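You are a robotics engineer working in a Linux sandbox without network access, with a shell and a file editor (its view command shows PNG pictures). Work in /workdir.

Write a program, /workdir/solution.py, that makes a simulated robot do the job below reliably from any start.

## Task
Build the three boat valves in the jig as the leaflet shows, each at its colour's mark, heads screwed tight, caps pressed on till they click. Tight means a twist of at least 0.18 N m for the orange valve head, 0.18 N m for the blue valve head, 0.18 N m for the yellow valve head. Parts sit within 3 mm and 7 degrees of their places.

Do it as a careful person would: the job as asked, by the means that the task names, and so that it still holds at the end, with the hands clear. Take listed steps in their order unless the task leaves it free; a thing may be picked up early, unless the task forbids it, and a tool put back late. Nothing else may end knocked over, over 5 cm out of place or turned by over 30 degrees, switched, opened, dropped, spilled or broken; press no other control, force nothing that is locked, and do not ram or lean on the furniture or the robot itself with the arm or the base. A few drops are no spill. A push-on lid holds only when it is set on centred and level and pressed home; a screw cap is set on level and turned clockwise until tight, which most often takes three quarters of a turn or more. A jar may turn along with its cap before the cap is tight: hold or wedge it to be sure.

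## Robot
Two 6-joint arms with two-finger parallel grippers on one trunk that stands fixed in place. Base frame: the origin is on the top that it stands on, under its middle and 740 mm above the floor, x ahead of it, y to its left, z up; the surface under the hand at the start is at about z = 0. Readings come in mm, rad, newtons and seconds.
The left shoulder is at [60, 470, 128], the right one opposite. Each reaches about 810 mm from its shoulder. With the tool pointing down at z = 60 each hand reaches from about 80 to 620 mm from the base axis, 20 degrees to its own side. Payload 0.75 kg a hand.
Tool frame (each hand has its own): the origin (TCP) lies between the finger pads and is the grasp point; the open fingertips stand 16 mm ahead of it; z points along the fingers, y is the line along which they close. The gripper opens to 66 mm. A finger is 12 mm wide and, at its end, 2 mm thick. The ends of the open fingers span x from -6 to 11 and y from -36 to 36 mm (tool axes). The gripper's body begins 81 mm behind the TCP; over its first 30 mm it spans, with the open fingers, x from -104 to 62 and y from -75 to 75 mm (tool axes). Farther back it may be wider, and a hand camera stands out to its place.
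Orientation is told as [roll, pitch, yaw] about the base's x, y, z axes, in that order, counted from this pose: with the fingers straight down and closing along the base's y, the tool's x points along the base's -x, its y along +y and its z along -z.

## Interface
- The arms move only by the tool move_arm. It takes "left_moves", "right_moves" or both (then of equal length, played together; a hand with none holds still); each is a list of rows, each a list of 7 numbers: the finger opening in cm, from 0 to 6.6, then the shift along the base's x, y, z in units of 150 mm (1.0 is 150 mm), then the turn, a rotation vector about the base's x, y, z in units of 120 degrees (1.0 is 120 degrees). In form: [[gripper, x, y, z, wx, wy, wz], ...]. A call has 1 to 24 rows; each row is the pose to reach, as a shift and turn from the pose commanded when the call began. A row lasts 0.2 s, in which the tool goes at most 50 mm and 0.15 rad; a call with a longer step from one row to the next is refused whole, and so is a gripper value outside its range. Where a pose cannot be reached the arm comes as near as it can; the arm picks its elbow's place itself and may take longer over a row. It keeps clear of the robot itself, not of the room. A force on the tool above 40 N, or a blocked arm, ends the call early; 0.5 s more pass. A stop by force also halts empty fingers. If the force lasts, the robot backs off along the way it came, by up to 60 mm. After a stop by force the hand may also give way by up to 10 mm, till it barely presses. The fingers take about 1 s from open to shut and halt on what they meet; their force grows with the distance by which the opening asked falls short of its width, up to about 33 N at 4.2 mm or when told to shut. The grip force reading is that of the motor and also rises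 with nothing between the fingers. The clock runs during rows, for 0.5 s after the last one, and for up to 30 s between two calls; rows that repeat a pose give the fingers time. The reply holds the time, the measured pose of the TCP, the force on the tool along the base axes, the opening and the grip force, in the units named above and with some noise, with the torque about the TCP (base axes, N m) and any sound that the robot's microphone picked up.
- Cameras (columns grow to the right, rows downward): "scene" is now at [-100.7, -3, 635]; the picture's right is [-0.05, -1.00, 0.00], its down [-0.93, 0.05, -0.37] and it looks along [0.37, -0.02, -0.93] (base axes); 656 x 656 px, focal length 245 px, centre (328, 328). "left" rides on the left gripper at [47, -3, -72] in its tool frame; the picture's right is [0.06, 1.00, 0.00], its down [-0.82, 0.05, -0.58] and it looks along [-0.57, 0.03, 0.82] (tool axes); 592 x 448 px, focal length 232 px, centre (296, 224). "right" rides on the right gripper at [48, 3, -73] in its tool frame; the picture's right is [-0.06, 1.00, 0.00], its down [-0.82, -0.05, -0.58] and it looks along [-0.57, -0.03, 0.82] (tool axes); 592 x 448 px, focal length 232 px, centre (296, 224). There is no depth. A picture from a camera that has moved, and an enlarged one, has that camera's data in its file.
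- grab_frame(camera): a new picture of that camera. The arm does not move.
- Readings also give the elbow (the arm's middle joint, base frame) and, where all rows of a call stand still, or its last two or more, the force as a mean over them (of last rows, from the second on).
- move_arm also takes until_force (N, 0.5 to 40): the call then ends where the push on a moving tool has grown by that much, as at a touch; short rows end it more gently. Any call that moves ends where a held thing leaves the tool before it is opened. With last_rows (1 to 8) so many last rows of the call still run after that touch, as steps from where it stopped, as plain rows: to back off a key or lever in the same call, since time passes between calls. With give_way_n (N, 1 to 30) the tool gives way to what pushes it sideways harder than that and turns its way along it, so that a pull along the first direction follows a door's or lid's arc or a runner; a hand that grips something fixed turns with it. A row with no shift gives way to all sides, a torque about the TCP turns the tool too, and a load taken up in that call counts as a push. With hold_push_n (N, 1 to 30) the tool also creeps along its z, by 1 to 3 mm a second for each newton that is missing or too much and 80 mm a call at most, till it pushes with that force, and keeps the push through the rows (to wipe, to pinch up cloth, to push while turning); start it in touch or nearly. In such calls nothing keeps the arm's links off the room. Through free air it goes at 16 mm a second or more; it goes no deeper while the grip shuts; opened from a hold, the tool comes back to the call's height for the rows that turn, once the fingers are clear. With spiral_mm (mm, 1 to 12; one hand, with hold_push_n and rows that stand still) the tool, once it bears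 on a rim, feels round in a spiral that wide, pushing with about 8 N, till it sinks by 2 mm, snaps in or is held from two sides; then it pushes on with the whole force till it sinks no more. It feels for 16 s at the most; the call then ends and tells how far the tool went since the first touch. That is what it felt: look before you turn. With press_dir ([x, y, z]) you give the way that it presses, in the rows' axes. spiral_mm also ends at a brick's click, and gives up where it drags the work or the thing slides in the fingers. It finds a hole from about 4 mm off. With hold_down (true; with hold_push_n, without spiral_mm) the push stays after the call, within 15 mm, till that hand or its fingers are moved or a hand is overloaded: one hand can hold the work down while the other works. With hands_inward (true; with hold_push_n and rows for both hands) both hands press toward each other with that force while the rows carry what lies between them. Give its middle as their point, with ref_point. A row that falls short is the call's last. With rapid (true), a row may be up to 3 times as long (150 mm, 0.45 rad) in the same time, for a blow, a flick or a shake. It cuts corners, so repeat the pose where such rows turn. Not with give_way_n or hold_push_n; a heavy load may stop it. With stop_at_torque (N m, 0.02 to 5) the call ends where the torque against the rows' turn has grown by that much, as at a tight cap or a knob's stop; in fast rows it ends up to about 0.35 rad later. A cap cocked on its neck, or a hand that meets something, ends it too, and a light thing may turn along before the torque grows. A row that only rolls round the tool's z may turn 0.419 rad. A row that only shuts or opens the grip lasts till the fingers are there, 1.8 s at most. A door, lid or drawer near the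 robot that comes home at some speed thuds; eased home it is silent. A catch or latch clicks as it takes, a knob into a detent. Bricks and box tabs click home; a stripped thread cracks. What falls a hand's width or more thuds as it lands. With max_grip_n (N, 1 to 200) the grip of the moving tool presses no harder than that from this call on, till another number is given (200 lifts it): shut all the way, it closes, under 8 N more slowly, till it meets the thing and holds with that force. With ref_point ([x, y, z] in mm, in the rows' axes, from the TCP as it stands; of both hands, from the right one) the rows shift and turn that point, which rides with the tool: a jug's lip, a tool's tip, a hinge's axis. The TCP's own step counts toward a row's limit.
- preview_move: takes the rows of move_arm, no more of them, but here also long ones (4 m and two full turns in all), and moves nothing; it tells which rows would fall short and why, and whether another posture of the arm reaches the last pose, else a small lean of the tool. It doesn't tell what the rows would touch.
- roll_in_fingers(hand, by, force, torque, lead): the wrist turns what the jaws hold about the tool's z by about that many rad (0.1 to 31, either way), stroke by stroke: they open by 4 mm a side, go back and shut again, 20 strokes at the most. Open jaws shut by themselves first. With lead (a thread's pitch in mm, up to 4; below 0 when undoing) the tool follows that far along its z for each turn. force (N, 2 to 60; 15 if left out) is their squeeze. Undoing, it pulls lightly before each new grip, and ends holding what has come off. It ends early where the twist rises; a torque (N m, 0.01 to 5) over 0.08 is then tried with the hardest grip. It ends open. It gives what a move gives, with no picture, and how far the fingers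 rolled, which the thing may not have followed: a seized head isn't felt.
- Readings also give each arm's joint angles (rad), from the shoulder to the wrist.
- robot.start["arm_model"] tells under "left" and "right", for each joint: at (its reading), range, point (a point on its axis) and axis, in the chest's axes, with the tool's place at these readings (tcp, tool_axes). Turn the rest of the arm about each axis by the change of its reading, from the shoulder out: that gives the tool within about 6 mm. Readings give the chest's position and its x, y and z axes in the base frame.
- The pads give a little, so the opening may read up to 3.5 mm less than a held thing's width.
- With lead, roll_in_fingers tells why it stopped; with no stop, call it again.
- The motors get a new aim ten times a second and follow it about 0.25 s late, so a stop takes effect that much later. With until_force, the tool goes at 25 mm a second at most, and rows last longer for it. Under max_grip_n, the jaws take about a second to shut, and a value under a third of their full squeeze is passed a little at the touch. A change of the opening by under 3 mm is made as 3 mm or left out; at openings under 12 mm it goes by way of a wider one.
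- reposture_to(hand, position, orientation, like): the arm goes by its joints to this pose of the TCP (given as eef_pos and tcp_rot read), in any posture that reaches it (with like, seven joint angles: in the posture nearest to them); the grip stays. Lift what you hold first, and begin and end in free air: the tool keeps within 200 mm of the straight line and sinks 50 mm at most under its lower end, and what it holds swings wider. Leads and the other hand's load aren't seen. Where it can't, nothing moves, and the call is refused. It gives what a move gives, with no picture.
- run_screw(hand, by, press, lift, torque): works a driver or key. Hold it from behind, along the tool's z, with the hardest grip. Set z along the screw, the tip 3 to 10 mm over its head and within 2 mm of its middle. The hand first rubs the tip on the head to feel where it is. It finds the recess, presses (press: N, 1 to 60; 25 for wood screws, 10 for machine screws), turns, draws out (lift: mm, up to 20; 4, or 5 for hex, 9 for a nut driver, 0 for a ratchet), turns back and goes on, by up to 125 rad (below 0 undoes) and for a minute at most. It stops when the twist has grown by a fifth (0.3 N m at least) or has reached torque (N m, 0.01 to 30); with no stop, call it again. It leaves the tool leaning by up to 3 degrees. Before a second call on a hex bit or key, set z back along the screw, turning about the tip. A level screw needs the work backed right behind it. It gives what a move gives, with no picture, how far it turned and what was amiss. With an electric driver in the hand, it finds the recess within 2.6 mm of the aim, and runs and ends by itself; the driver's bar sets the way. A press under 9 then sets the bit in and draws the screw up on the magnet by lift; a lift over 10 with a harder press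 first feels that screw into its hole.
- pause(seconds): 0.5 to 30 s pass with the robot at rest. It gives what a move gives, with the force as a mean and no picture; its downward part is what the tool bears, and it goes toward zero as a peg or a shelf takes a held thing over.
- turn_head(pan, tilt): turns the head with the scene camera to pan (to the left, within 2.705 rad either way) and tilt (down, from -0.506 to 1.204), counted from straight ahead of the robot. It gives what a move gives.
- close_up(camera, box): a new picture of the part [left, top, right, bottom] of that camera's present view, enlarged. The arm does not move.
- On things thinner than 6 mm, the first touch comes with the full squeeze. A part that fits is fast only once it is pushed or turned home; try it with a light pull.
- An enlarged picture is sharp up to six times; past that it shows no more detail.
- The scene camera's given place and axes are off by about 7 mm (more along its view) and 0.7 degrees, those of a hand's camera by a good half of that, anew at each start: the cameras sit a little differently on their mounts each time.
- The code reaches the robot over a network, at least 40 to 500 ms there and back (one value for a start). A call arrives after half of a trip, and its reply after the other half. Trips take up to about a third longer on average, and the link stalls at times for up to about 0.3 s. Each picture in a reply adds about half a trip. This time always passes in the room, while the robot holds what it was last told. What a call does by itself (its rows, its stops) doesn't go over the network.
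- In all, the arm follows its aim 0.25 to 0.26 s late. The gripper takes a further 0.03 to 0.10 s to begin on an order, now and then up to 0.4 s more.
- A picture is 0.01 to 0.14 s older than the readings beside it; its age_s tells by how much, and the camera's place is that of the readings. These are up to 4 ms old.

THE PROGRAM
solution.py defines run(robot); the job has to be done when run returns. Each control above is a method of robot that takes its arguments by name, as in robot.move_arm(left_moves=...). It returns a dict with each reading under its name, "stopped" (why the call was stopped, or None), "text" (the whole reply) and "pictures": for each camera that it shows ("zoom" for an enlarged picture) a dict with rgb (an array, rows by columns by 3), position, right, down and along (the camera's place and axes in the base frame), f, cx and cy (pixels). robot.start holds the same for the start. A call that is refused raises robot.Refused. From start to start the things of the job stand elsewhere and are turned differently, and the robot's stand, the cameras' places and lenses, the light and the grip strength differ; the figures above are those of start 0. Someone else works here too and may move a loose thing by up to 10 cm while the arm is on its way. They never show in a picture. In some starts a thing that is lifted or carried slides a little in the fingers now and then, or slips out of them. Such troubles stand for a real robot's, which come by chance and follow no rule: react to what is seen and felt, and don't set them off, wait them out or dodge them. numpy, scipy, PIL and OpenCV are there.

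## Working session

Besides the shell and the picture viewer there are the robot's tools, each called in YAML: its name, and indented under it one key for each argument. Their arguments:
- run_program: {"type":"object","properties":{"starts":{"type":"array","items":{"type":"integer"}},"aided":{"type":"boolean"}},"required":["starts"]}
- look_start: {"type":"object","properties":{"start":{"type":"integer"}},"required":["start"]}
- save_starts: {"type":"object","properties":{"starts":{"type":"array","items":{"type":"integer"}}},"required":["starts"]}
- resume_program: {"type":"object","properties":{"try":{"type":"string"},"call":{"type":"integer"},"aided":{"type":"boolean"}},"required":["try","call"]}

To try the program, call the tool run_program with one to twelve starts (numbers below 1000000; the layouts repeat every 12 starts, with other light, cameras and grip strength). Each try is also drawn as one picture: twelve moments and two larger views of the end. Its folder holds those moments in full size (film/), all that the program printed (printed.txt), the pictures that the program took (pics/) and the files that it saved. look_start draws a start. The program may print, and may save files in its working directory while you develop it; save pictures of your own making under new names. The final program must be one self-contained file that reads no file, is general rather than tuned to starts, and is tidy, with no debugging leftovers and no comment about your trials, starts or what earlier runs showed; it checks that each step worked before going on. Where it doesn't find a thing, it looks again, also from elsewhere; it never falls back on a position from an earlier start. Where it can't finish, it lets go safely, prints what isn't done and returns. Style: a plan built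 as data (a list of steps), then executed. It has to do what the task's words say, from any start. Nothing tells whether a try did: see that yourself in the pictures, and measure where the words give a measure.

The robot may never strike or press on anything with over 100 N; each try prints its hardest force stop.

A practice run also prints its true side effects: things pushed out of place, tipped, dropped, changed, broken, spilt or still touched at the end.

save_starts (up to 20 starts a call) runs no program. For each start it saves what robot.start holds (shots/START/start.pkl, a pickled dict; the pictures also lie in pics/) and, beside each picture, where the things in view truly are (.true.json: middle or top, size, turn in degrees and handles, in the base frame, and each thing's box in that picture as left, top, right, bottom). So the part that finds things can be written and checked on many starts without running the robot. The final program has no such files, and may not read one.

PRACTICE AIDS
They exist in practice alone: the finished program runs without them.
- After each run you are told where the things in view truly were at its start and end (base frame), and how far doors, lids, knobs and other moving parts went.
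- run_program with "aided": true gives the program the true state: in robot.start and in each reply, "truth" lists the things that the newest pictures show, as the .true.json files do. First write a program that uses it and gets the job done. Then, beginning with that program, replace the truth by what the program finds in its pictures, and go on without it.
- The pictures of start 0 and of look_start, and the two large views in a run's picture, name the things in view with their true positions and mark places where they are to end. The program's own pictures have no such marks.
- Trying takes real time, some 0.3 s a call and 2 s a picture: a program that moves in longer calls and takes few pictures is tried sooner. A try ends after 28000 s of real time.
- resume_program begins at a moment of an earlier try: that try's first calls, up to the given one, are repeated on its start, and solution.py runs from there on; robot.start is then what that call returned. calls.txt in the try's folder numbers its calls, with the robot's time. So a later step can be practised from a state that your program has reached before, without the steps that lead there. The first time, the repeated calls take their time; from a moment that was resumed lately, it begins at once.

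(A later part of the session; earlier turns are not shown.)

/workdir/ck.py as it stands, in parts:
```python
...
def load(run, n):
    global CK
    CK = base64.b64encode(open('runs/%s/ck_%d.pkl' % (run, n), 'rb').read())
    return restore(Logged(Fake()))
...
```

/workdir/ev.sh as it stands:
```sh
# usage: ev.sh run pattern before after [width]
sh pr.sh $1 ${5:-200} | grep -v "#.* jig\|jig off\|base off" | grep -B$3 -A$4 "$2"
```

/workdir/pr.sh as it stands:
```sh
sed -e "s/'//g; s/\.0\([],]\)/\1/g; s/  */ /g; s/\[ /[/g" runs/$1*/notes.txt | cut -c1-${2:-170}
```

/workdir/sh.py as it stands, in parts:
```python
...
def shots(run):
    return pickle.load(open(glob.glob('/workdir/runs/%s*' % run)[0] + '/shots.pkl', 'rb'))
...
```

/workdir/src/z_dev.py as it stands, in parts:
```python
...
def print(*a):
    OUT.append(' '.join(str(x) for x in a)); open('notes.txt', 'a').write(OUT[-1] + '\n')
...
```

```bash
cd /workdir && cat src/b_vision.py; cat runs/027_start4/notes.txt | cut -c1-400 | head -60; cat exp.py
```

```text
# ------------------------------------------------------------------ seeing

TABLE_TINT = np.array([0.79, 1.0, 0.91])
HUES = {"orange": (2, 36), "yellow": (38, 72), "blue": (200, 250)}

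# Points on a thing's visible edges in its own frame, the way each edge runs (with the thing
# on its left in the picture), and the colour that the thing has there.
Edges = namedtuple("Edges", "points ways colours")
Fit = namedtuple("Fit", "pose support count weight")


def fill(mask, outline, value):
    cv2.fillPoly(mask, [np.round((outline - 0.5) * 16).astype(np.int32)], value, shift=4)


def hull_of(pixels):
    return cv2.convexHull(pixels.astype(np.float32), clockwise=True, returnPoints=False)[:, 0]


def depth_inside(outline, pixels):
    """How far the pixels lie inside a convex outline; negative outside."""
    way = np.roll(outline, -1, 0) - outline
    inward = np.c_[way[:, 1], -way[:, 0]] / np.maximum(np.linalg.norm(way, axis=1), 1e-9)[:, None]
    return (pixels @ inward.T - (outline * inward).sum(1)).min(1)


class Shot:
    """One picture, the pose of its camera, and what can be measured in it."""

    def __init__(self, picture, camera_now, balance=None):
        self.camera_now, self.camera = camera_now, camera_now()
        self.focal, self.centre = picture["f"], np.array([picture["cx"], picture["cy"]])
        self.rgb = cv2.GaussianBlur(np.asarray(picture["rgb"], np.float32), (0, 0), 0.8)
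        self.size = np.array(self.rgb.shape[1::-1])
        self.clear = np.ones(self.rgb.shape[:2], np.uint8)
        table = self.table_colour()
        self.balance = TABLE_TINT * table[1] / table if balance is None else balance
        self.masks = self.colour_masks(table[1])

    def table_colour(self):
        """The usual colour of the greener part of what lies where the table is."""
        pixels = np.mgrid[2:self.size[0]:6, 2:self.size[1]:6].reshape(2, -1).T
        places, colours = self.on_level(pixels, 0), self.rgb[pixels[:, 1], pixels[:, 0]]
        red, green, blue = colours.T
        lead = (2 * green - red - blue) / (green + 30)
        likely = (np.abs(places[:, :2] - (280, 0)) < (380, 650)).all(1) & (green > 50)
        likely &= (blue > 0.65 * green) & (blue < 1.15 * green) & (red < 1.1 * green)
        if likely.sum() < 20:
            return TABLE_TINT * max(np.median(green), 50)
        return np.median(colours[likely & (lead >= 0.7 * np.quantile(lead[likely], 0.9))], axis=0)

    def colour_masks(self, usual):
        """What has which colour; light and dark are judged against the table nearby."""
        rgb = self.rgb * self.balance.astype(np.float32)
        hue, strength, value = np.moveaxis(cv2.cvtColor(rgb, cv2.COLOR_RGB2HSV), 2, 0)
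        greenness = (rgb[..., 1] - rgb[..., 0]) / (rgb[..., 1] + 10)
        table = (greenness > 0.11) & (hue > 100) & (hue < 195) & (value > 0.4 * usual)
        light, share = (cv2.GaussianBlur(np.float32(image[::8, ::8]), (0, 0), 6) for image in (value * table, table))
        level = cv2.resize(np.float32((light + 0.02 * usual) / (share + 0.02)), tuple(self.size))
        masks = {name: (hue > low) & (hue < high) & (strength > 0.5) & (value > 0.14 * level)
                 for name, (low, high) in HUES.items()}
        tinted = np.any(list(masks.values()), axis=0)
        masks["table"] = table & (value > 0.55 * level)
        masks["white"] = (greenness < 0.11) & (strength < 0.25) & (value > 0.62 * level)
        masks["black"] = (value < 0.45 * level) & ~tinted
        masks["dark"] = (value < 0.62 * level) & ~tinted & ~masks["table"]
        return {name: mask.astype(np.float32) for name, mask in masks.items()}

    def project(self, points, pose=np.eye(4)):
        local = carry(inverse(self.camera) @ pose, points)
        return self.centre + self.focal * local[..., :2] / np.maximum(local[..., 2:], 1.0)

    def on_level(self, pixels, z):
        """Where the rays through these pixels meet the level plane at height z."""
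        flat = (np.asarray(pixels, float) - self.centre) / self.focal
        rays = np.concatenate([flat, np.ones(flat.shape[:-1] + (1,))], -1) @ self.camera[:3, :3].T
        return self.camera[:3, 3] + rays * (z - self.camera[2, 3]) / np.minimum(rays[..., 2:], -1e-3)

    def scale_at(self, point):
        """Pixels per mm at a point."""
        return self.focal / max(carry(inverse(self.camera), point)[2], 1.0)

    @staticmethod
    def sample(image, pixels):
        grid = (np.atleast_3d(pixels) if pixels.ndim == 3 else pixels[None]).astype(np.float32) - 0.5
        values = cv2.remap(image, grid, None, cv2.INTER_LINEAR, borderMode=cv2.BORDER_CONSTANT)
        return values if pixels.ndim == 3 else values[0]

    def block(self, outline):
        """Marks a part of the picture as hidden."""
        fill(self.clear, np.clip(outline, -5000, 5000), 0)

    def hide(self, parts):
        for part in parts:
            if carry(inverse(self.camera), part.pose[:3, 3])[2] > 50:
                for piece, _ in part.pieces:
                    self.block(self.outline(piece, part.pose))

    def outline(self, piece, pose):
        pixels = self.project(np.vstack(piece.loops), pose)
        return pixels[hull_of(pixels)]

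    def silhouette(self, pieces, pose, corner, size, see_through=False):
        mask = np.zeros(size[::-1], np.uint8)
        for piece, _ in pieces:
            fill(mask, self.outline(piece, pose) - corner, 1)
        if see_through:
            points = self.trace_hole(pieces[0][0].holes[0], pose)[0]
            pixels = self.project(points, pose)
            if len(pixels) > 2:
                fill(mask, pixels[hull_of(pixels)] - corner, 0)
        return mask

    def trace(self, points, pose):
        """Evenly spread points and ways along the outline of some points."""
        pixels = self.project(points, pose)
        order = hull_of(pixels)
        order = np.r_[order, order[0]]
        lengths = np.minimum(np.linalg.norm(np.diff(pixels[order], axis=0), axis=1), 150)
        run = np.r_[0, np.cumsum(lengths)]
        marks = np.linspace(0, run[-1], int(np.clip(run[-1] / 4, 12, 160)), endpoint=False)
        side = np.searchsorted(run, marks, side="right") - 1
        ways = np.diff(points[order], axis=0)[side]
        return points[order][side] + ways * ((marks - run[side]) / lengths[side])[:, None], ways

    def trace_hole(self, loops, pose):
        outlines = [pixels[hull_of(pixels)] for pixels in (self.project(loop, pose) for loop in loops)]
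        points, ways = (np.vstack(rows) for rows in zip(*(self.trace(loop, pose) for loop in loops)))
        pixels = self.project(points, pose)
        rim = np.all([depth_inside(outline, pixels) > -0.05 for outline in outlines], axis=0)
        return points[rim], -ways[rim]

    def edges(self, pieces, pose):
        """The edges of a thing that no higher piece of it hides."""
        eye = carry(inverse(pose), self.camera[:3, 3])
        outlines = [self.outline(piece, pose) for piece, _ in pieces]
        found = []
        for index, (piece, colour) in enumerate(pieces):
            lines = [self.trace(np.vstack(piece.loops), pose)] + [self.trace_hole(hole, pose) for hole in piece.holes]
            for loop in piece.creases:
                points, ways = self.trace(loop, pose)
                front = depth_inside(outlines[index], self.project(points, pose)) > 4
                front &= ((points - loop.mean(0)) * (eye - points))[:, :2].sum(1) > 0
                lines.append((points[front], ways[front]))
            points, ways = (np.vstack(rows) for rows in zip(*lines))
            pixels = self.project(points, pose)
            seen = np.ones(len(points), bool)
            for outline in outlines[index + 1:]:
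                seen &= depth_inside(outline, pixels) < -2.5
            if colour is not None:
                found.append((points[seen], ways[seen], np.full(seen.sum(), colour, dtype="U8")))
        return Edges(*(np.concatenate(rows) for rows in zip(*found)))

    def search(self, edges, pose, reach):
        """Looks across each edge for the picture's edge. Returns those in view, their normals,
        the pixels found, and whether one was found."""
        pixels = self.project(edges.points, pose)
        ways = edges.ways / np.linalg.norm(edges.ways, axis=1)[:, None]
        along = self.project(edges.points + 0.05 * ways, pose) - pixels
        out = np.c_[-along[:, 1], along[:, 0]] / np.maximum(np.linalg.norm(along, axis=1), 1e-9)[:, None]
        steps = np.arange(-reach - 2.5, reach + 2.51, 0.5)
        lines = pixels[:, None] + out[:, None] * steps[:, None]
        clear = self.sample(cv2.erode(self.clear, np.ones((5, 5), np.uint8), borderValue=0), lines) > 0
        colours = self.sample(self.rgb, lines)
        own = np.zeros(clear.shape, np.float32)
        for name in np.unique(edges.colours):
            own[edges.colours == name] = self.sample(self.masks[name], lines[edges.colours == name])
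        slope = np.linalg.norm(colours[:, 6:-4] - colours[:, 4:-6], axis=2)
        steps, rows = steps[5:-5], np.arange(len(pixels))
        leaving = np.clip(own[:, :-10] - own[:, 10:], 0, 1)
        peak = (slope >= np.roll(slope, 1, 1)) & (slope >= np.roll(slope, -1, 1)) & clear[:, 5:-5] & (slope > 5)
        peak[:, [0, -1]] = False
        score = np.sqrt(slope) * peak * np.maximum(own[:, :-10], own[:, 1:-9]) * (1 + leaving)
        best = np.clip((score * np.exp(-0.5 * (steps / reach) ** 2)).argmax(1), 1, len(steps) - 2)
        before, top, after = (slope[rows, best + k] for k in (-1, 0, 1))
        offset = steps[best] + 0.25 * (before - after) / np.minimum(before - 2 * top + after, -1e-6)
        in_view = clear[:, clear.shape[1] // 2]
        return in_view, out, pixels + out * offset[:, None], in_view & (score[rows, best] > 1)

    def fit(self, thing, guess, doubt, reaches=(10, 6, 3, 2), start=None):
        """Fits a thing (its pieces or its edges) to the picture. doubt is how far its pose may be
        from the guess: three shifts and three turns in its own axes."""
        pose = guess if start is None else start
        prior = np.diag(1 / np.asarray(doubt, float) ** 2)
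        weight, support, count = np.zeros((6, 6)), 0.0, 0
        for reach in reaches:
            edges = thing if isinstance(thing, Edges) else self.edges(thing, pose)
            if len(edges.points) < 8:
                break
            in_view, out, pixels, found = self.search(edges, pose, reach)
            count = int(in_view.sum())
            if found.sum() < 8:
                return Fit(pose, 0.0, count, np.zeros((6, 6)))
            points, out, pixels = edges.points[found], out[found], pixels[found]
            for _ in range(5):
                relative = inverse(self.camera) @ pose
                local = carry(relative, points)
                miss = ((self.project(points, pose) - pixels) * out).sum(1)
                pull = np.c_[out, -(out * local[:, :2]).sum(1) / local[:, 2]] * (self.focal / local[:, 2:])
                pull = pull @ relative[:3, :3]
                slopes = np.c_[pull, np.cross(points, pull)]
                trust = 1 / (1 + (miss / (0.25 * reach)) ** 2) / max(1.0, 0.3 * reach) ** 2
                weight = slopes.T @ (slopes * trust[:, None])
                drift = change_of(inverse(guess) @ pose)
                pose = pose @ nudge(-np.linalg.solve(weight + prior, slopes.T @ (trust * miss) + prior @ drift))
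            support = float((np.abs(miss) < 1.0).sum() / max(count, 1))
        return Fit(pose, support, count, weight)

    def match(self, kind, colour, pose, span):
        """Slides a part's silhouette over the picture by up to span pixels. Returns how well it
        covers its colour at best (up to 1), and the pose for that."""
        pieces = part_pieces(kind, colour)
        pixels = np.vstack([self.outline(piece, pose) for piece, _ in pieces])
        rim = max(2, int(round(3.5 * self.scale_at(pose[:3, 3]))))
        corner = np.floor(pixels.min(0)).astype(int) - rim - 1
        size = np.ceil(pixels.max(0)).astype(int) + rim + 1 - corner
        if size.max() > 500:
            return 0.0, pose
        inside = self.silhouette(pieces, pose, corner, size, see_through=kind == "seal")
        around = cv2.dilate(inside, cv2.getStructuringElement(cv2.MORPH_ELLIPSE, (2 * rim + 1,) * 2)) - inside
        move = np.float32([[1, 0, span - corner[0]], [0, 1, span - corner[1]]])
        clear, own = (cv2.warpAffine(image, move, tuple(size + 2 * span), flags=cv2.INTER_NEAREST)
                      for image in (self.clear.astype(np.float32), self.masks[colour] * self.clear))

        def share(image, region):
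            return cv2.matchTemplate(image, region.astype(np.float32), cv2.TM_CCORR) / max(region.sum(), 1)
        seen = share(clear, inside)
        score = share(own, inside) / np.maximum(seen, 0.6) - share(own, around) / np.maximum(share(clear, around), 0.3)
        _, best, _, spot = cv2.minMaxLoc(score)
        middle = carry(pose, (0, 0, HEIGHT[kind] / 2))
        shift = self.on_level(self.project(middle) + spot - span, middle[2]) - middle
        return best, frame(shift) @ pose

    def blobs(self, colour):
        """Middle pixel, area and size of each patch of a colour."""
        mask = cv2.morphologyEx((self.masks[colour] * self.clear).astype(np.uint8), cv2.MORPH_OPEN, np.ones((2, 2)))
        _, _, boxes, middles = cv2.connectedComponentsWithStats(mask)
        return [(middle + 0.5, box[4], max(box[2:4])) for box, middle in zip(boxes[1:], middles[1:])]

    def table_share(self, place, radius):
        """How much of a ring round a place shows the table."""
        pixels = self.project(circle(radius, 0) + (*place, 0))
        clear = self.sample(self.clear, pixels) > 0
        return self.sample(self.masks["table"], pixels)[clear].sum() / max(clear.sum(), 12)

    def standing_parts(self, kinds, colour, wanted):
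        """Parts of one colour that stand on the table where wanted(place) allows,
        as (score, kind, pose), the best first."""
        found = []
        for middle, area, size in self.blobs(colour):
            place = self.on_level(middle, HEIGHT[kinds[0]] / 3)
            scale = self.scale_at(place)
            if not wanted(place[:2]) or not 180 < area / scale ** 2 < 12000 or size / scale > 220:
                continue
            for kind in kinds:
                span = int(max(size / 2 - 0.5 * RADIUS[kind] * scale, 6 * scale)) + 2
                _, pose = self.match(kind, colour, upright(*place[:2]), span)
                yaws = np.arange(0, 180, 15) * DEG if kind == "base" else [0.0]
                score, pose = max((self.match(kind, colour, upright(*pose[:2, 3], 0, yaw), int(5 * scale) + 2)
                                   for yaw in yaws), key=lambda result: result[0])
                if score > 0.55 and self.table_share(pose[:2, 3], RADIUS[kind] + 14) > 0.4:
                    found.append((score, kind, pose))
        return distinct(found)


def distinct(found):
    """The best of those finds that claim the same spot."""
< truncated lines 270-296 >
...GE_BACK
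    loop = np.array([TIP_BACK, TIP_FRONT, TIP_FRONT + TIP_THICK, knuckle, knuckle + (2, 150, 0),
                     heel + (0, 150, 0), heel]) + (0, opening / 2, 0)
    return loop, loop * (1, -1, 1)


def marks_in(shot):
    """A first pose of the jig, and where each colour's pocket lies along it, from its three marks."""
    spots = {}
    for colour in COLOURS:
        mask = (shot.masks[colour] * shot.clear).astype(np.uint8)
        spots[colour] = []
        for contour in cv2.findContours(mask, cv2.RETR_EXTERNAL, cv2.CHAIN_APPROX_SIMPLE)[0]:
            middle, sides, _ = cv2.minAreaRect(shot.on_level(contour[:, 0] + 0.5, JIG_TOP)[:, :2].astype(np.float32))
            if 35 < max(sides) < 62 and 5 < min(sides) < 21:
                spots[colour].append(np.array(middle))
    rows = [(a, b, c) for a in spots[COLOURS[0]] for b in spots[COLOURS[1]] for c in spots[COLOURS[2]]]
    for row in rows:
        middle = np.mean(row, axis=0)
        way = max(row, key=lambda spot: np.linalg.norm(spot - middle)) - middle
        poses = [upright(*middle, 0, np.arctan2(-way[0], way[1]) + half) @ frame((-MARK_X, 0, 0))
                 for half in (0, np.pi)]
        pose = max(poses, key=lambda pose: shot.sample(shot.masks["dark"], shot.project(
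            rectangle(-MARK_X, 0, 3, 130, JIG_TOP), pose)).mean())
        local = carry(inverse(pose), np.c_[row, np.zeros(3)])
        slots = np.round(local[:, 1] / POCKET_PITCH) * POCKET_PITCH
        if len(set(slots)) == 3 and np.abs(local[:, :2] - np.c_[np.full(3, MARK_X), slots]).max() < 10:
            return pose, dict(zip(COLOURS, slots))
    return None


def table_ends(shot):
    """The middle of the leaflet's foot, as a pose whose x points behind it (or None),
    and the x at which the table's back rail stands."""
    x, y = np.meshgrid(np.arange(300, 900, 3.0), np.arange(-600, 600, 5.0))
    pixels = shot.project(np.stack([x, y, 0 * x], -1))
    table, white = (shot.sample(shot.masks[name], pixels) for name in ("table", "white"))
    table = cv2.blur(table, (5, 1)) > 0.6
    ends = np.where(table.any(1), x.shape[1] - table[:, ::-1].argmax(1), 0).clip(0, x.shape[1] - 8)
    rows = np.arange(len(ends))
    points = np.c_[x[rows, ends], y[:, 0]]
    pale = np.mean([white[rows, ends + k] for k in range(2, 8)], axis=0) > 0.4
    foot, best = points[pale & (ends > 0)], []
    for slope in np.arange(-0.4, 0.4, 0.01):
        depth = foot[:, 0] - slope * foot[:, 1]
        best = max([best] + [foot[np.abs(depth - level) < 5] for level in depth[::8]], key=len)
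    rail = np.quantile(points[:, 0], 0.8) - 10
    if len(best) < 30:
        return None, rail
    slope, depth = np.polyfit(best[:, 1], best[:, 0], 1)
    middle = np.quantile(best[:, 1], (0.03, 0.97)).mean()
    return upright(depth + slope * middle, middle, 0, -np.arctan(slope)), rail


def jig_near(shot, guess, pocket_of):
    """The jig's rough pose, where the camera may look up to 9 degrees off."""
    patches = {colour: rectangle(MARK_X, y, 3, 21, JIG_TOP)[::4] for colour, y in pocket_of.items()}
    patches["white"] = np.vstack([rectangle(0, y, 24, 19, JIG_FLOOR)[::4] for y in pocket_of.values()])
    patches["dark"] = rectangle(0, 0, 44, 140, JIG_TOP)
    patches["table"] = rectangle(0, 0, *(JIG_HALF + 12), 0)
    swings = np.arange(-0.16, 0.161, 0.0125)
    relative = inverse(shot.camera) @ guess
    poses = [shot.camera @ frame(axes=turn((a, b, 0))) @ relative for a in swings for b in swings]
    score = 0
    for colour, points in patches.items():
        pixels = np.array([shot.project(points, pose) for pose in poses])
        score = score + shot.sample((shot.masks[colour] - 0.4) * shot.clear, pixels).sum(1)
    return poses[np.argmax(score)]
[0] travel left 115 1
[1] travel right 115 1
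[4] (84, -9) 0 -2.4 right hand would fall short: row 2 (row 2: the arm would meet the robot's body; short by 20.0 mm and 0.0 rad; no clear posture reaches the last pose from here; it does with the tool turned by [0.017, 0.262, 0.0] rad about the base
[5] (84, -9) 0 -1.2 every row is in reach
[6] (84, -9) 0 0.0 right hand would fall short: row 2 (row 2: the arm would meet the robot's body; short by 38.0 mm and 0.0 rad; no clear posture reaches the last pose from here)
[7] (84, -9) 0 1.2 right hand would fall short: row 2 (row 2: the arm would meet the robot's body; short by 63.0 mm and 0.0 rad; no clear posture reaches the last pose from here; it does with the tool turned by [-0.244, -0.087, 0.0] rad about the ba
[8] (84, -9) 0 2.4 right hand would fall short: row 1, 2 (row 1: joint 6 at its end (1 is at the shoulder); short by 142.0 mm and 0.628 rad; no clear posture reaches the last pose from here)
[9] (84, -9) 0.3 0 right hand would fall short: row 2 (row 2: the arm would meet the robot's body; short by 37.0 mm and 0.0 rad; no clear posture reaches the last pose from here)
[10] (84, -9) 0.3 2.8 right hand would fall short: row 1, 2 (row 1: joint 6 at its end (1 is at the shoulder); short by 73.0 mm and 0.279 rad; no clear posture reaches the last pose from here)
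[11] (84, -9) -0.3 0 right hand would fall short: row 2 (row 2: the arm would meet the robot's body; short by 37.0 mm and 0.0 rad; no clear posture reaches the last pose from here)
[12] (84, -9) -0.3 2.8 right hand would fall short: row 1, 2 (row 1: joint 6 at its end (1 is at the shoulder); short by 92.0 mm and 0.349 rad; no clear posture reaches the last pose from here)
[13] (60, -40) 0 -2.4 every row is in reach
[14] (60, -40) 0 -1.2 right hand would fall short: row 2 (row 2: the arm would meet the robot's body; short by 53.0 mm and 0.0 rad; no clear posture reaches the last pose from here)
[15] (60, -40) 0 0.0 right hand would fall short: row 2 (row 2: the arm would meet the robot's body; short by 62.0 mm and 0.0 rad; no clear posture reaches the last pose from here)
[16] (60, -40) 0 1.2 right hand would fall short: row 1, 2 (row 1: the arm would meet the robot's body; short by 20.0 mm and 0.105 rad; no clear posture reaches the last pose from here; it does with the tool turned by [0.489, -0.192, 0.0] rad about th
[17] (60, -40) 0 2.4 right hand would fall short: row 1, 2 (row 1: joint 6 at its end (1 is at the shoulder); short by 138.0 mm and 0.611 rad; no clear posture reaches the last pose from here)
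[18] (60, -40) 0.3 0 right hand would fall short: row 2 (row 2: the arm would meet the robot's body; short by 37.0 mm and 0.0 rad; no clear posture reaches the last pose from here)
[19] (60, -40) 0.3 2.8 right hand would fall short: row 1, 2 (row 1: joint 6 at its end (1 is at the shoulder); short by 69.0 mm and 0.262 rad; no clear posture reaches the last pose from here)
[20] (60, -40) -0.3 0 right hand would fall short: row 1, 2 (row 1: the arm would meet the robot's body; short by 3.0 mm and 0.017 rad; no clear posture reaches the last pose from here)
[21] (60, -40) -0.3 2.8 right hand would fall short: row 1, 2 (row 1: joint 6 at its end (1 is at the shoulder); short by 92.0 mm and 0.349 rad; no clear posture reaches the last pose from here)
[22] (110, 0) 0 -2.4 every row is in reach
[23] (110, 0) 0 -1.2 every row is in reach
[24] (110, 0) 0 0.0 every row is in reach
[25] (110, 0) 0 1.2 every row is in reach
[26] (110, 0) 0 2.4 right hand would fall short: row 1, 2 (row 1: joint 6 at its end (1 is at the shoulder); short by 141.0 mm and 0.646 rad; another posture of the arm reaches the last pose)
[27] (110, 0) 0.3 0 every row is in reach
[28] (110, 0) 0.3 2.8 right hand would fall short: row 1, 2 (row 1: joint 6 at its end (1 is at the shoulder); short by 73.0 mm and 0.279 rad; another posture of the arm reaches the last pose)
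[29] (110, 0) -0.3 0 every row is in reach
[30] (110, 0) -0.3 2.8 right hand would fall short: row 1, 2 (row 1: joint 6 at its end (1 is at the shoulder); short by 90.0 mm and 0.349 rad; another posture of the arm reaches the last pose)
[31] (193, -502) 0 -2.4 right hand would fall short: row 2 (row 2: the arm would meet the robot's body; short by 59.0 mm and 0.0 rad; no clear posture reaches the last pose from here)
[32] (193, -502) 0 -1.2 right hand would fall short: row 2 (row 2: the arm would meet the robot's body; short by 77.0 mm and 0.0 rad; no clear posture reaches the last pose from here)
[33] (193, -502) 0 0.0 right hand would fall short: row 2 (row 2: the arm would meet the robot's body; short by 16.0 mm and 0.0 rad; another posture of the arm reaches the last pose)
[34] (193, -502) 0 1.2 right hand would fall short: row 2 (row 2: the arm would meet the robot's body; short by 76.0 mm and 0.0 rad; no clear posture reaches the last pose from here)
[35] (193, -502) 0 2.4 right hand would fall short: row 2 (row 2: the arm would meet the robot's body; short by 72.0 mm and 0.0 rad; no clear posture reaches the last pose from here)
[36] (193, -502) 0.3 0 right hand would fall short: row 2 (row 2: the arm would meet the robot's body; short by 45.0 mm and 0.0 rad; no clear posture reaches the last pose from here; it does with the tool turned by [0.122, 0.506, 0.0] rad about the base
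[37] (193, -502) 0.3 2.8 right hand would fall short: row 2 (row 2: the arm would meet the robot's body; short by 81.0 mm and 0.0 rad; no clear posture reaches the last pose from here)
[38] (193, -502) -0.3 0 every row is in reach
[39] (193, -502) -0.3 2.8 every row is in reach
[40] (190, -384) 0 -2.4 right hand would fall short: row 2 (row 2: the arm would meet the robot's body; short by 47.0 mm and 0.0 rad; no clear posture reaches the last pose from here; it does with the tool turned by [0.122, 0.506, 0.0] rad about the base
[41] (190, -384) 0 -1.2 right hand would fall short: row 2 (row 2: the arm would meet the robot's body; short by 63.0 mm and 0.0 rad; no clear posture reaches the last pose from here; it does with the tool turned by [-0.419, 0.297, 0.0] rad about the bas
[42] (190, -384) 0 0.0 every row is in reach
[43] (190, -384) 0 1.2 right hand would fall short: row 2 (row 2: the arm would meet the robot's body; short by 61.0 mm and 0.0 rad; no clear posture reaches the last pose from here; it does with the tool turned by [-0.436, 0.279, 0.017] rad about the b
[44] (190, -384) 0 2.4 right hand would fall short: row 2 (row 2: the arm would meet the robot's body; short by 42.0 mm and 0.0 rad; no clear posture reaches the last pose from here; it does with the tool turned by [-0.524, 0.087, 0.0] rad about the bas
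[45] (190, -384) 0.3 0 right hand would fall short: row 2 (row 2: the arm would meet the robot's body; short by 5.0 mm and 0.0 rad; no clear posture reaches the last pose from here; it does with the tool turned by [-0.244, 0.052, -0.052] rad about the b
[46] (190, -384) 0.3 2.8 right hand would fall short: row 1, 2 (row 1: joint 6 at its end (1 is at the shoulder); short by 17.0 mm and 0.227 rad; no clear posture reaches the last pose from here; it does with the tool turned by [-0.436, 0.279, -0.07] rad 
[47] (190, -384) -0.3 0 every row is in reach
[48] (190, -384) -0.3 2.8 right hand would fall short: row 1, 2 (row 1: joint 6 at its end (1 is at the shoulder); short by 28.0 mm and 0.401 rad; another posture of the arm reaches the last pose)
[49] (160, -400) 0 -2.4 right hand would fall short: row 2 (row 2: the arm would meet the robot's body; short by 73.0 mm and 0.0 rad; no clear posture reaches the last pose from here)
[50] (160, -400) 0 -1.2 right hand would fall short: row 2 (row 2: the arm would meet the robot's body; short by 77.0 mm and 0.0 rad; no clear posture reaches the last pose from here)
[51] (160, -400) 0 0.0 right hand would fall short: row 2 (row 2: the arm would meet the robot's body; short by 27.0 mm and 0.0 rad; no clear posture reaches the last pose from here; it does with the tool turned by [-0.157, 0.209, 0.0] rad about the bas
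[52] (160, -400) 0 1.2 right hand would fall short: row 2 (row 2: the arm would meet the robot's body; short by 71.0 mm and 0.0 rad; no clear posture reaches the last pose from here)
[53] (160, -400) 0 2.4 right hand would fall short: row 2 (row 2: the arm would meet the robot's body; short by 72.0 mm and 0.0 rad; no clear posture reaches the last pose from here)
[54] (160, -400) -0.3 0 every row is in reach
[55] (160, -400) -0.3 2.8 right hand would fall short: row 1, 2 (row 1: joint 6 at its end (1 is at the shoulder); short by 30.0 mm and 0.384 rad; no clear posture reaches the last pose from here)
[56] (0, -100) 0 -2.4 every row is in reach
[57] (0, -100) 0 -1.2 right hand would fall short: row 2 (row 2: the arm would meet the robot's body; short by 7.0 mm and 0.0 rad; no clear posture reaches the last pose from here; it does with the tool turned by [0.07, 0.262, 0.0] rad about the base a
[58] (0, -100) 0 0.0 right hand would fall short: row 1, 2 (row 1: the arm would meet the robot's body; short by 12.0 mm and 0.035 rad; no clear posture reaches the last pose from here; it does with the tool turned by [0.262, 0.035, 0.0] rad about the
[59] (0, -100) 0 1.2 right hand would fall short: row 2 (row 2: the arm would meet the robot's body; short by 13.0 mm and 0.0 rad; no clear posture reaches the last pose from here; it does with the tool turned by [0.262, -0.052, 0.0] rad about the bas
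[60] (0, -100) 0 2.4 right hand would fall short: row 1, 2 (row 1: joint 6 at its end (1 is at the shoulder); short by 135.0 mm and 0.576 rad; another posture of the arm reaches the last pose)
[61] (0, -100) 0.3 0 every row is in reach
def run(robot):
    import builtins
    robot = Logged(robot)
    try:
        B = DEV['B'] = Builder(robot); arm = B.arms[1]
        for a in B.arms: B.park(a)
        def pv(goal):
            rows = []
            for h in (100, 0):
                p = arm.posture_for(lifted(goal, h))
                if p is None: return None
                rows.append([5.0, *(gap(arm.forward(arm.aim), arm.forward(p)) / ROW_UNITS)])
            return robot.preview_move(right_moves=np.array(rows).tolist())
        r = pv(upright(84, -9) @ grip_on('cap', np.pi / 2, 0.6, np.pi / 2)); builtins.print(r and {k: v for k, v in r.items() if k != 'truth'})
        r = pv(upright(84, -9) @ grip_on('cap', np.pi / 2)); builtins.print(r and {k: v for k, v in r.items() if k != 'truth'})
        for place in ((84, -9), (60, -40), (110, 0), (193, -502), (190, -384), (160, -400), (0, -100)):
            toward = np.arctan2(*(np.array(place) - arm.shoulder)[::-1]); out = ''
            for lean in (0, 0.3, 0.6, -0.3):
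                for yaw in (np.arange(-2, 3) * 1.2 if lean == 0 else (0, 2.8)):
                    g = upright(*place) @ grip_on('cap', toward + yaw, lean, toward)
                    r = pv(g); out += ' %s' % ('-' if r is None else 'X' if 'short' in r['text'] and 'no row' not in r['text'].lower() else 'o')
                    if r is not None: note(place, lean, yaw, r['text'][:230])
                out += ' |'
            builtins.print(place, out)
    except Exception: builtins.print(traceback.format_exc())
    dump()
```

```bash
cd /workdir && sed -n 268,298p src/b_vision.py; sed -n 61,80p runs/027_start4/notes.txt | cut -c1-420; python3 - <<'E'
import json,glob,numpy as np
for s in range(12):
    f=[x for x in glob.glob('shots/%d/**/*scene*.true.json'%s, recursive=True)][0]
    T=json.load(open(f)); T=T['things'] if isinstance(T,dict) else T
    out=[]
    for t in T:
        c=t.get('centre'); 
        if c is None: continue
        n=t['name']
        dl=np.hypot(c[0]-60,c[1]-470); dr=np.hypot(c[0]-60,c[1]+470); d0=np.hypot(c[0],c[1])
        flag='' 
        if min(dl,dr)<200: flag='S%d'%min(dl,dr)
        if d0<150: flag='T%d'%d0
        if min(dl,dr)>560: flag='F%d'%min(dl,dr)
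        if flag or 'jig' in n: out.append('%s(%d,%d)%s'%(n[:1]+n.split()[-1],c[0],c[1],flag))
    print(s,len(T),' '.join(out))
E
```

```text
def distinct(found):
    """The best of those finds that claim the same spot."""
    kept = []
    for score, kind, pose in sorted(found, key=lambda find: -find[0]):
        if all(apart(pose, other) > 0.7 * (RADIUS[kind] + RADIUS[name]) for _, name, other in kept):
            kept.append((score, kind, pose))
    return kept


def camera_of(picture):
    axes = np.c_[picture["right"], picture["down"], picture["along"]]
    return frame(picture["position"], Rotation.from_matrix(axes).as_matrix())


def finger_edges(opening):
    """The edges round both fingertips, in the tool frame."""
    back = np.linspace(4, 30, 12)[:, None]
    points = np.vstack([TIP_FRONT + TIP_THICK + back * EDGE_FRONT,
                        TIP_FRONT + np.linspace(0.2, 0.8, 8)[:, None] * (TIP_BACK - TIP_FRONT),
                        TIP_BACK + back * EDGE_BACK]) + (0, opening / 2, 0)
    ways = np.repeat([-EDGE_FRONT, TIP_BACK - TIP_FRONT, EDGE_BACK], (12, 8, 12), axis=0)
    mirror = np.array([1, -1, 1])
    return Edges(np.vstack([points, points * mirror]), np.vstack([ways, -ways * mirror]), np.full(64, "black"))


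def finger_outlines(opening):
    """Loops in the tool frame that cover the two fingers as the hand's camera sees them."""
    knuckle = TIP_FRONT + TIP_THICK + 48 * EDGE_FRONT
    heel = TIP_BACK + 100 * EDGE_BACK
    loop = np.array([TIP_BACK, TIP_FRONT, TIP_FRONT + TIP_THICK, knuckle, knuckle + (2, 150, 0),
                     heel + (0, 150, 0), heel]) + (0, opening / 2, 0)
[62] (0, -100) 0.3 2.8 right hand would fall short: row 1, 2 (row 1: joint 6 at its end (1 is at the shoulder); short by 69.0 mm and 0.227 rad; another posture of the arm reaches the last pose)
[63] (0, -100) -0.3 0 right hand would fall short: row 1, 2 (row 1: the arm would meet the robot's body; short by 26.0 mm and 0.087 rad; no clear posture reaches the last pose from here; it does with the tool turned by [0.087, -0.489, 0.157] rad about 
[64] (0, -100) -0.3 2.8 right hand would fall short: row 1, 2 (row 1: joint 6 at its end (1 is at the shoulder); short by 95.0 mm and 0.332 rad; no clear posture reaches the last pose from here; it does with the tool turned by [0.209, 0.14, -0.035] rad a
0 16 wpoppet(172,328)S180 bseal(446,32)F583 ocap(185,-406)S140 lleaflet(626,-37)F712
1 16 ycap(159,-347)S157 lleaflet(630,-6)F734
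2 16 bseal(91,-32)T96 bseal(203,485)S143 ycap(164,-334)S171 lleaflet(602,-10)F710
3 16 obase(135,-49)T143 ybase(437,-1)F601 ycap(227,-412)S176 lleaflet(619,-101)F669
4 16 wpoppet(110,292)S184 ybase(200,486)S140 bhead(90,-72)T115 lleaflet(605,52)F686
5 16 ybase(122,6)T122 bhead(34,-94)T99 lleaflet(602,1)F716
6 16 wpoppet(93,50)T105 wpoppet(444,42)F575 bhead(77,-120)T142 lleaflet(621,26)F715
7 16 bseal(590,259)F570 bseal(169,337)S171 ocap(245,-441)S187 ycap(129,-307)S177 lleaflet(609,-76)F675
8 16 bseal(225,415)S173 wpoppet(201,343)S189 ocap(193,-502)S136 yhead(142,-308)S181 ycap(190,-384)S155
9 16 bseal(149,8)T149 lleaflet(586,-137)F622
10 16 bseal(157,343)S159 wpoppet(146,6)T146 ycap(214,-415)S163 lleaflet(602,-31)F697
11 16 obase(127,47)T135 bseal(182,378)S152 lleaflet(629,53)F705
```

```bash
cd /workdir && ls runs | tail -20; grep -h "turned by" runs/027_start4/notes.txt | cut -c1-330 | sed 's/right hand would fall short//' | head -30; python3 - <<'E'
import pickle
L=pickle.load(open('runs/027_start4/log.pkl','rb'))
for e in L[2:6]: print({k:v for k,v in e['reply'].items() if k!='truth'})
E
```

```text
019_start1
020_start0
020_start2
021_start2
022_start2
023_start2
024_start3
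025_start0
025_start1
025_start2
025_start3
026_start10
026_start11
026_start4
026_start5
026_start6
026_start7
026_start8
026_start9
027_start4
[4] (84, -9) 0 -2.4 : row 2 (row 2: the arm would meet the robot's body; short by 20.0 mm and 0.0 rad; no clear posture reaches the last pose from here; it does with the tool turned by [0.017, 0.262, 0.0] rad about the base
[7] (84, -9) 0 1.2 : row 2 (row 2: the arm would meet the robot's body; short by 63.0 mm and 0.0 rad; no clear posture reaches the last pose from here; it does with the tool turned by [-0.244, -0.087, 0.0] rad about the ba
[16] (60, -40) 0 1.2 : row 1, 2 (row 1: the arm would meet the robot's body; short by 20.0 mm and 0.105 rad; no clear posture reaches the last pose from here; it does with the tool turned by [0.489, -0.192, 0.0] rad about th
[36] (193, -502) 0.3 0 : row 2 (row 2: the arm would meet the robot's body; short by 45.0 mm and 0.0 rad; no clear posture reaches the last pose from here; it does with the tool turned by [0.122, 0.506, 0.0] rad about the base
[40] (190, -384) 0 -2.4 : row 2 (row 2: the arm would meet the robot's body; short by 47.0 mm and 0.0 rad; no clear posture reaches the last pose from here; it does with the tool turned by [0.122, 0.506, 0.0] rad about the base
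[41] (190, -384) 0 -1.2 : row 2 (row 2: the arm would meet the robot's body; short by 63.0 mm and 0.0 rad; no clear posture reaches the last pose from here; it does with the tool turned by [-0.419, 0.297, 0.0] rad about the bas
[43] (190, -384) 0 1.2 : row 2 (row 2: the arm would meet the robot's body; short by 61.0 mm and 0.0 rad; no clear posture reaches the last pose from here; it does with the tool turned by [-0.436, 0.279, 0.017] rad about the b
[44] (190, -384) 0 2.4 : row 2 (row 2: the arm would meet the robot's body; short by 42.0 mm and 0.0 rad; no clear posture reaches the last pose from here; it does with the tool turned by [-0.524, 0.087, 0.0] rad about the bas
[45] (190, -384) 0.3 0 : row 2 (row 2: the arm would meet the robot's body; short by 5.0 mm and 0.0 rad; no clear posture reaches the last pose from here; it does with the tool turned by [-0.244, 0.052, -0.052] rad about the b
[46] (190, -384) 0.3 2.8 : row 1, 2 (row 1: joint 6 at its end (1 is at the shoulder); short by 17.0 mm and 0.227 rad; no clear posture reaches the last pose from here; it does with the tool turned by [-0.436, 0.279, -0.07] rad 
[51] (160, -400) 0 0.0 : row 2 (row 2: the arm would meet the robot's body; short by 27.0 mm and 0.0 rad; no clear posture reaches the last pose from here; it does with the tool turned by [-0.157, 0.209, 0.0] rad about the bas
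[57] (0, -100) 0 -1.2 : row 2 (row 2: the arm would meet the robot's body; short by 7.0 mm and 0.0 rad; no clear posture reaches the last pose from here; it does with the tool turned by [0.07, 0.262, 0.0] rad about the base a
[58] (0, -100) 0 0.0 : row 1, 2 (row 1: the arm would meet the robot's body; short by 12.0 mm and 0.035 rad; no clear posture reaches the last pose from here; it does with the tool turned by [0.262, 0.035, 0.0] rad about the
[59] (0, -100) 0 1.2 : row 2 (row 2: the arm would meet the robot's body; short by 13.0 mm and 0.0 rad; no clear posture reaches the last pose from here; it does with the tool turned by [0.262, -0.052, 0.0] rad about the bas
[63] (0, -100) -0.3 0 : row 1, 2 (row 1: the arm would meet the robot's body; short by 26.0 mm and 0.087 rad; no clear posture reaches the last pose from here; it does with the tool turned by [0.087, -0.489, 0.157] rad about 
[64] (0, -100) -0.3 2.8 : row 1, 2 (row 1: joint 6 at its end (1 is at the shoulder); short by 95.0 mm and 0.332 rad; no clear posture reaches the last pose from here; it does with the tool turned by [0.209, 0.14, -0.035] rad a
{'stopped': None, 'text': "right hand would fall short: row 2 (row 2: the arm would meet the robot's body; short by 40.0 mm and 0.0 rad; no clear posture reaches the last pose from here)", 'right hand would fall short': "row 2 (row 2: the arm would meet the robot's body; short by 40.0 mm and 0.0 rad; no clear posture reaches the last pose from here)"}
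{'stopped': None, 'text': "right hand would fall short: row 2 (row 2: the arm would meet the robot's body; short by 20.0 mm and 0.0 rad; no clear posture reaches the last pose from here; it does with the tool turned by [0.017, 0.262, 0.0] rad about the base axes)", 'right hand would fall short': "row 2 (row 2: the arm would meet the robot's body; short by 20.0 mm and 0.0 rad; no clear posture reaches the last pose from here; it does with the tool turned by [0.017, 0.262, 0.0] rad about the base axes)"}
{'stopped': None, 'text': 'every row is in reach', 'every row is in reach': ''}
{'stopped': None, 'text': "right hand would fall short: row 2 (row 2: the arm would meet the robot's body; short by 38.0 mm and 0.0 rad; no clear posture reaches the last pose from here)", 'right hand would fall short': "row 2 (row 2: the arm would meet the robot's body; short by 38.0 mm and 0.0 rad; no clear posture reaches the last pose from here)"}
```

```bash
cd /workdir && tail -25 runs/026_start4/notes.txt | cut -c1-330; python3 - <<'E'
import pickle,glob,collections,re
c=collections.Counter()
for f in glob.glob('runs/02[4-6]_*/log.pkl'):
    for e in pickle.load(open(f,'rb')):
        r=e['reply']
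        for k in r:
            if not k.startswith(('left_','right_')): c[k]+=1
        if r.get('stopped'): c['STOP '+re.sub(r'[\d.]+','#',r['stopped'])]+=1
        if r.get('heard'): c['HEARD '+str(r['heard'])]+=1
for k,v in c.most_common(): print(v,k)
E
```

```text
  File "solution.py", line 1530, in carry_out
    arm = self.fetch(step.kind, step.colour)
  File "solution.py", line 1322, in fetch
    self.pick(arm, part, grip)
    ~~~~~~~~~^^^^^^^^^^^^^^^^^
  File "solution.py", line 1217, in pick
    if arm.land(tool(0), 1.8) > 2.5:
       ~~~~~~~~^^^^^^^^^^^^^^
  File "solution.py", line 740, in land
    left = self.press(goal, 5)
  File "solution.py", line 718, in press
    self.send([(self.aim + aim) / 2, aim, aim])
    ~~~~~~~~~^^^^^^^^^^^^^^^^^^^^^^^^^^^^^^^^^^
  File "solution.py", line 650, in send
    self.take(self.robot.move_arm(**{f"{self.side}_moves": np.array(rows).tolist()}, **options))
              ~~~~~~~~~~~~~~~~~~~^^^^^^^^^^^^^^^^^^^^^^^^^^^^^^^^^^^^^^^^^^^^^^^^^^^^^^^^^^^^^^
  File "solution.py", line 1556, in call
    r = getattr(s.r, name)(**kw); DEV['n'] += 1
    return self._answer()
           ~~~~~~~~~~~~^^
Refused: row 1 steps farther than a row can; nothing moved

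10745 stopped
10745 text
10745 truth
9215 time
9215 chest position
9215 chest axes
9215 head pan, tilt
5081 right joints allow a turn about the tool's z of
4125 left joints allow a turn about the tool's z of
1087 taken
64 right hand out of reach, approached as far as the arm can
59 2.22 times; it has an f, cx and cy of its own
59 2.29 times; it has an f, cx and cy of its own
59 2.20 times; it has an f, cx and cy of its own
32 2.48 times; it has an f, cx and cy of its own
18 1.50 times; it has an f, cx and cy of its own
17 2.43 times; it has an f, cx and cy of its own
17 STOP stopped in row # (right hand): the torque grew by the amount asked; the commanded pose is now the measured one
17 heard
17 HEARD snap
16 2.36 times; it has an f, cx and cy of its own
14 1.70 times; it has an f, cx and cy of its own
14 2.62 times; it has an f, cx and cy of its own
13 2.33 times; it has an f, cx and cy of its own
12 2.58 times; it has an f, cx and cy of its own
12 2.68 times; it has an f, cx and cy of its own
12 2.75 times; it has an f, cx and cy of its own
12 2.61 times; it has an f, cx and cy of its own
10 2.70 times; it has an f, cx and cy of its own
9 1.61 times; it has an f, cx and cy of its own
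8 2.59 times; it has an f, cx and cy of its own
8 1.42 times; it has an f, cx and cy of its own
8 2.53 times; it has an f, cx and cy of its own
7 STOP stopped in row # (left hand): the torque grew by the amount asked; the commanded pose is now the measured one
7 1.66 times; it has an f, cx and cy of its own
7 1.71 times; it has an f, cx and cy of its own
6 stopped in row 3 (right hand)
6 2.76 times; it has an f, cx and cy of its own
5 1.59 times; it has an f, cx and cy of its own
4 2.35 times; it has an f, cx and cy of its own
4 2.32 times; it has an f, cx and cy of its own
4 stopped in row 6 (right hand)
4 2.40 times; it has an f, cx and cy of its own
4 stopped in row 7 (right hand)
4 2.45 times; it has an f, cx and cy of its own
3 stopped in row 6 (left hand)
3 stopped in row 7 (left hand)
3 stopped in row 8 (right hand)
3 1.53 times; it has an f, cx and cy of its own
3 STOP stopped in row # (left hand): the held thing left the tool; the commanded pose is now the measured one
3 STOP stopped in row # (right hand): the held thing left the tool; the commanded pose is now the measured one
2 stopped in row 14 (right hand)
1 2.16 times; it has an f, cx and cy of its own
1 stopped in row 9 (right hand)
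1 2.30 times; it has an f, cx and cy of its own
1 2.12 times; it has an f, cx and cy of its own
1 stopped in row 5 (left hand)
1 2.01 times; it has an f, cx and cy of its own
1 stopped in row 13 (left hand)
1 2.15 times; it has an f, cx and cy of its own
1 stopped in row 20 (left hand)
1 left hand out of reach, approached as far as the arm can
1 2.34 times; it has an f, cx and cy of its own
1 2.44 times; it has an f, cx and cy of its own
1 stopped in row 8 (left hand)
```

```bash
cd /workdir && python3 - <<'E'
import pickle,glob,collections,re
for f in sorted(glob.glob('runs/02[4-6]_*/log.pkl')):
    k=0
    for e in pickle.load(open(f,'rb')):
        r=e['reply']
        for key in r:
            if 'out of reach' in key:
                k+=1
                if k<5 or k%15==0: print(f[5:17],e['n'],key[:5],r[key][:200], r[key.split()[0]+'_eef_pos'], r['stopped'])
L=pickle.load(open('runs/026_start4/log.pkl','rb'))
print(L[-1]['reply']['text'])
E
sh ev.sh 026_start4 "left the tool" 6 12 260 | head -80
```

```text
026_start4/l 374 left  row 2 (row 2: the arm would meet the robot's body; short by 3.0 mm and 0.017 rad) [103.8, 33.5, 21.0] None
026_start4/l 662 right row 1 (row 1: the arm would meet the robot's body; short by 5.0 mm and 0.0 rad) [78.8, -18.6, 63.1] None
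026_start4/l 664 right row 1 (row 1: the arm would meet the robot's body; short by 3.0 mm and 0.0 rad) [79.0, -19.0, 62.0] None
026_start4/l 673 right row 2 (row 2: the arm would meet the robot's body; short by 4.0 mm and 0.017 rad) [82.4, -11.1, 56.8] None
026_start4/l 707 right row 3 (row 3: the arm would meet the robot's body; short by 3.0 mm and 0.017 rad) [82.5, -14.5, 52.7] None
026_start4/l 722 right row 2 (row 2: the arm would meet the robot's body; short by 5.0 mm and 0.017 rad) [82.8, -14.5, 52.6] None
026_start4/l 738 right row 2 (row 2: the arm would meet the robot's body; short by 6.0 mm and 0.017 rad) [82.5, -15.9, 51.1] None
026_start4/l 753 right row 2 (row 2: the arm would meet the robot's body; short by 6.0 mm and 0.035 rad) [82.4, -16.6, 50.3] None
time: 1256.5
left_eef_pos: [323.0, 476.1, 236.9]
left_tcp_rot: [0.073, 0.019, 0.014]
left_contact_force: [0.3, 0.1, 0.7]
left_torque: [0.01, 0.03, -0.03]
left_grip_width: 65.5
left_grip_force: 0.1
left_joint angles: [0.031, -0.304, 0.0, 1.861, -0.073, 1.606, 0.042]
left_elbow: [27.0, 470.8, 432.0]
right_eef_pos: [72.1, -81.3, 50.5]
right_tcp_rot: [0.089, -0.291, 1.653]
right_contact_force: [-0.2, 0.0, -3.4]
right_torque: [0.08, -0.06, -0.02]
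right_grip_width: 51.4
right_grip_force: 0.1
right_joint angles: [1.468, 0.115, 0.0, 2.091, 0.223, 0.677, -0.354]
right_elbow: [70.1, -377.0, 419.1]
right joints allow a turn about the tool's z of: [3.316, -2.618]
chest position: [0.2, -0.1, 127.9]
chest axes: [[1.0, 0.0, 0.0], [0.0, 1.0, 0.0], [0.0, 0.0, 1.0]]
head pan, tilt: [0.0, 1.052]
[340] gripped 5.2 17.9
[341] #65 held black seal sup 0.82 n 83 [450.75 279.48 0.02] yaw -0.1 tilt 0.3 TRUE [445, 285, 4] yaw -171.0 tilt 0 err [5.76 -5.54 0.02]
[341] held change [-0.55 -0.49 0. 0.09 0.26 0. ] 5.2
[341] tips [-20.45 -1.57 2.49]
blue seal: there is no room to set the black seal down
[344] travel left 19 3
[345] STOPPED stopped in row 20 (left hand): the held thing left the tool; the commanded pose is now the measured one
[345] TEXT [stopped in row 20 (left hand): the held thing left the tool; the commanded pose is now the measured one]
blue seal: the left hand was stopped: stopped in row 20 (left hand): the held thing left the tool; the commanded pose is now the measured one
[347] travel left 68 1
[351] survey [(yellow head, [193, -25], 0.95), (orange head, [385, -126], 0.95), (yellow base, [206, 480], 0.95), (white poppet, [446, 78], 0.91), (yellow cap, [205, -192], 0.91), (blue cap, [486, -229], 0.91), (orange cap, [326, -271], 0.9), (blue head, [96, 
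[351] travel left 36 1
[353] #66 0.76 black seal sup 1.00 n 94 [165.98 68.33 0.36] yaw -0.0 tilt 1.9 TRUE [161, 74, 4] yaw -90.0 tilt 0 err [5.07 -5.77 0.36]
[355] #67 0.83 black seal sup 0.96 n 96 [165.99 68.5 0.51] yaw -0.0 tilt 1.8 TRUE [161, 74, 4] yaw -90.0 tilt 0 err [5.07 -5.6 0.51]
[361] press 4.8/0/0/1.0 2.2/0/-0/0.9 1.1/0/-0/0.8 0.5/0/-0/1.4 0.2/0/-2/0.8
[362] gripped 5.2 14.8
[363] #68 held black seal sup 0.83 n 84 [164.81 66.43 0.57] yaw 0.0 tilt 0.3 TRUE [160, 72, 4] yaw -93.0 tilt 0 err [4.82 -5.59 0.57]
[363] held change [-1.06 -0.43 -0.51 0.1 0.25 -0. ] 5.2
[363] tips [-19.94 -5.07 3.91]
blue seal: there is no room to set the black seal down
[366] travel left 19 1
```

```bash
cd /workdir && cat sh.py | head -30; cat ed.py; cat pr.sh; python3 - <<'E'
import pickle,cv2,numpy as np
ims=[]
for run in ('026_start5','026_start6','026_start9','026_start11'):
    S=pickle.load(open('runs/%s/shots.pkl'%run,'rb'))
    c=[s for s in S if s['part'] and s['part']['kind']=='seal']
    s=c[-1]; ims.append(cv2.imdecode(s['png'],1)[..., ::-1])
im=np.vstack([np.hstack(ims[:2]),np.hstack(ims[2:])])
cv2.imwrite('/tmp/a.png',im)
E
```

```text
"""Offline access to the hand shots of a run."""
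import pickle, glob, sys, numpy as np, cv2
src = ''.join(open(f).read() for f in sorted(glob.glob('/workdir/src/[a-f]_*.py')))
exec(src, globals())
np.set_printoptions(precision=2, suppress=True, linewidth=200)
VERBOSE = []
def note(*a):
    if VERBOSE: print(*a)
def trace(tag, shot, fit, pieces=None):
    if VERBOSE: print('   ', tag, 'sup %.2f n %d' % (fit.support, fit.count), fit.pose[:3, 3], 'tilt %.1f' % (tilt_of(fit.pose) / DEG))
def stack(near): return ''
def mkpart(d):
    o = Part.__new__(Part); o.__dict__.update(d); return o
def shots(run):
    return pickle.load(open(glob.glob('/workdir/runs/%s*' % run)[0] + '/shots.pkl', 'rb'))
def build(d):
    pic = dict(d['pic'], rgb=cv2.imdecode(d['png'], 1))
    shot = Shot(pic, lambda: d['camera'], d['balance'])
    for loop in finger_outlines(d['width']): shot.block(shot.project(loop, d['tool']))
    B = Builder.__new__(Builder)
    class C: jig = d['jig']
    B.calibration = C; B.room = Room.__new__(Room); B.room.calibration = C; B.room.pocket_of = d['pocket_of']
    B.room.loose = [mkpart(p) for p in d['loose']]; B.room.built = {c: [mkpart(p) for p in v] for c, v in d['built'].items()}
    B.room.posts = [(60, 470, 125, 25), (60, -470, 125, 25), (0, 0, 50, 30)]; B.room.leaflet = None; B.room.rail = 700
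    return shot, B
def true_near(d, place, kind, r=30):
    c = [t for t in d['truth'] if t['name'].endswith(kind) and np.hypot(*(np.array(t['centre'][:2]) - place[:2])) < r]
    return c[0] if c else None
def draw(shot, things, box=None, zoom=2):
    im = np.clip(255 * (shot.rgb / 255) ** 0.7 * (0.7 + 0.3 * shot.clear[..., None]), 0, 255).astype(np.uint8)
def sub(path, old, new):
    s = open(path).read(); assert s.count(old) == 1, (path, old[:60], s.count(old)); open(path, 'w').write(s.replace(old, new))
def between(path, a, b, new):
    s = open(path).read(); assert s.count(a) == 1, (path, a, s.count(a)); i = s.index(a); j = s.index(b, i) if b else len(s); open(path, 'w').write(s[:i] + new + s[j:])
sed -e "s/'//g; s/\.0\([],]\)/\1/g; s/  */ /g; s/\[ /[/g" runs/$1*/notes.txt | cut -c1-${2:-170}
```

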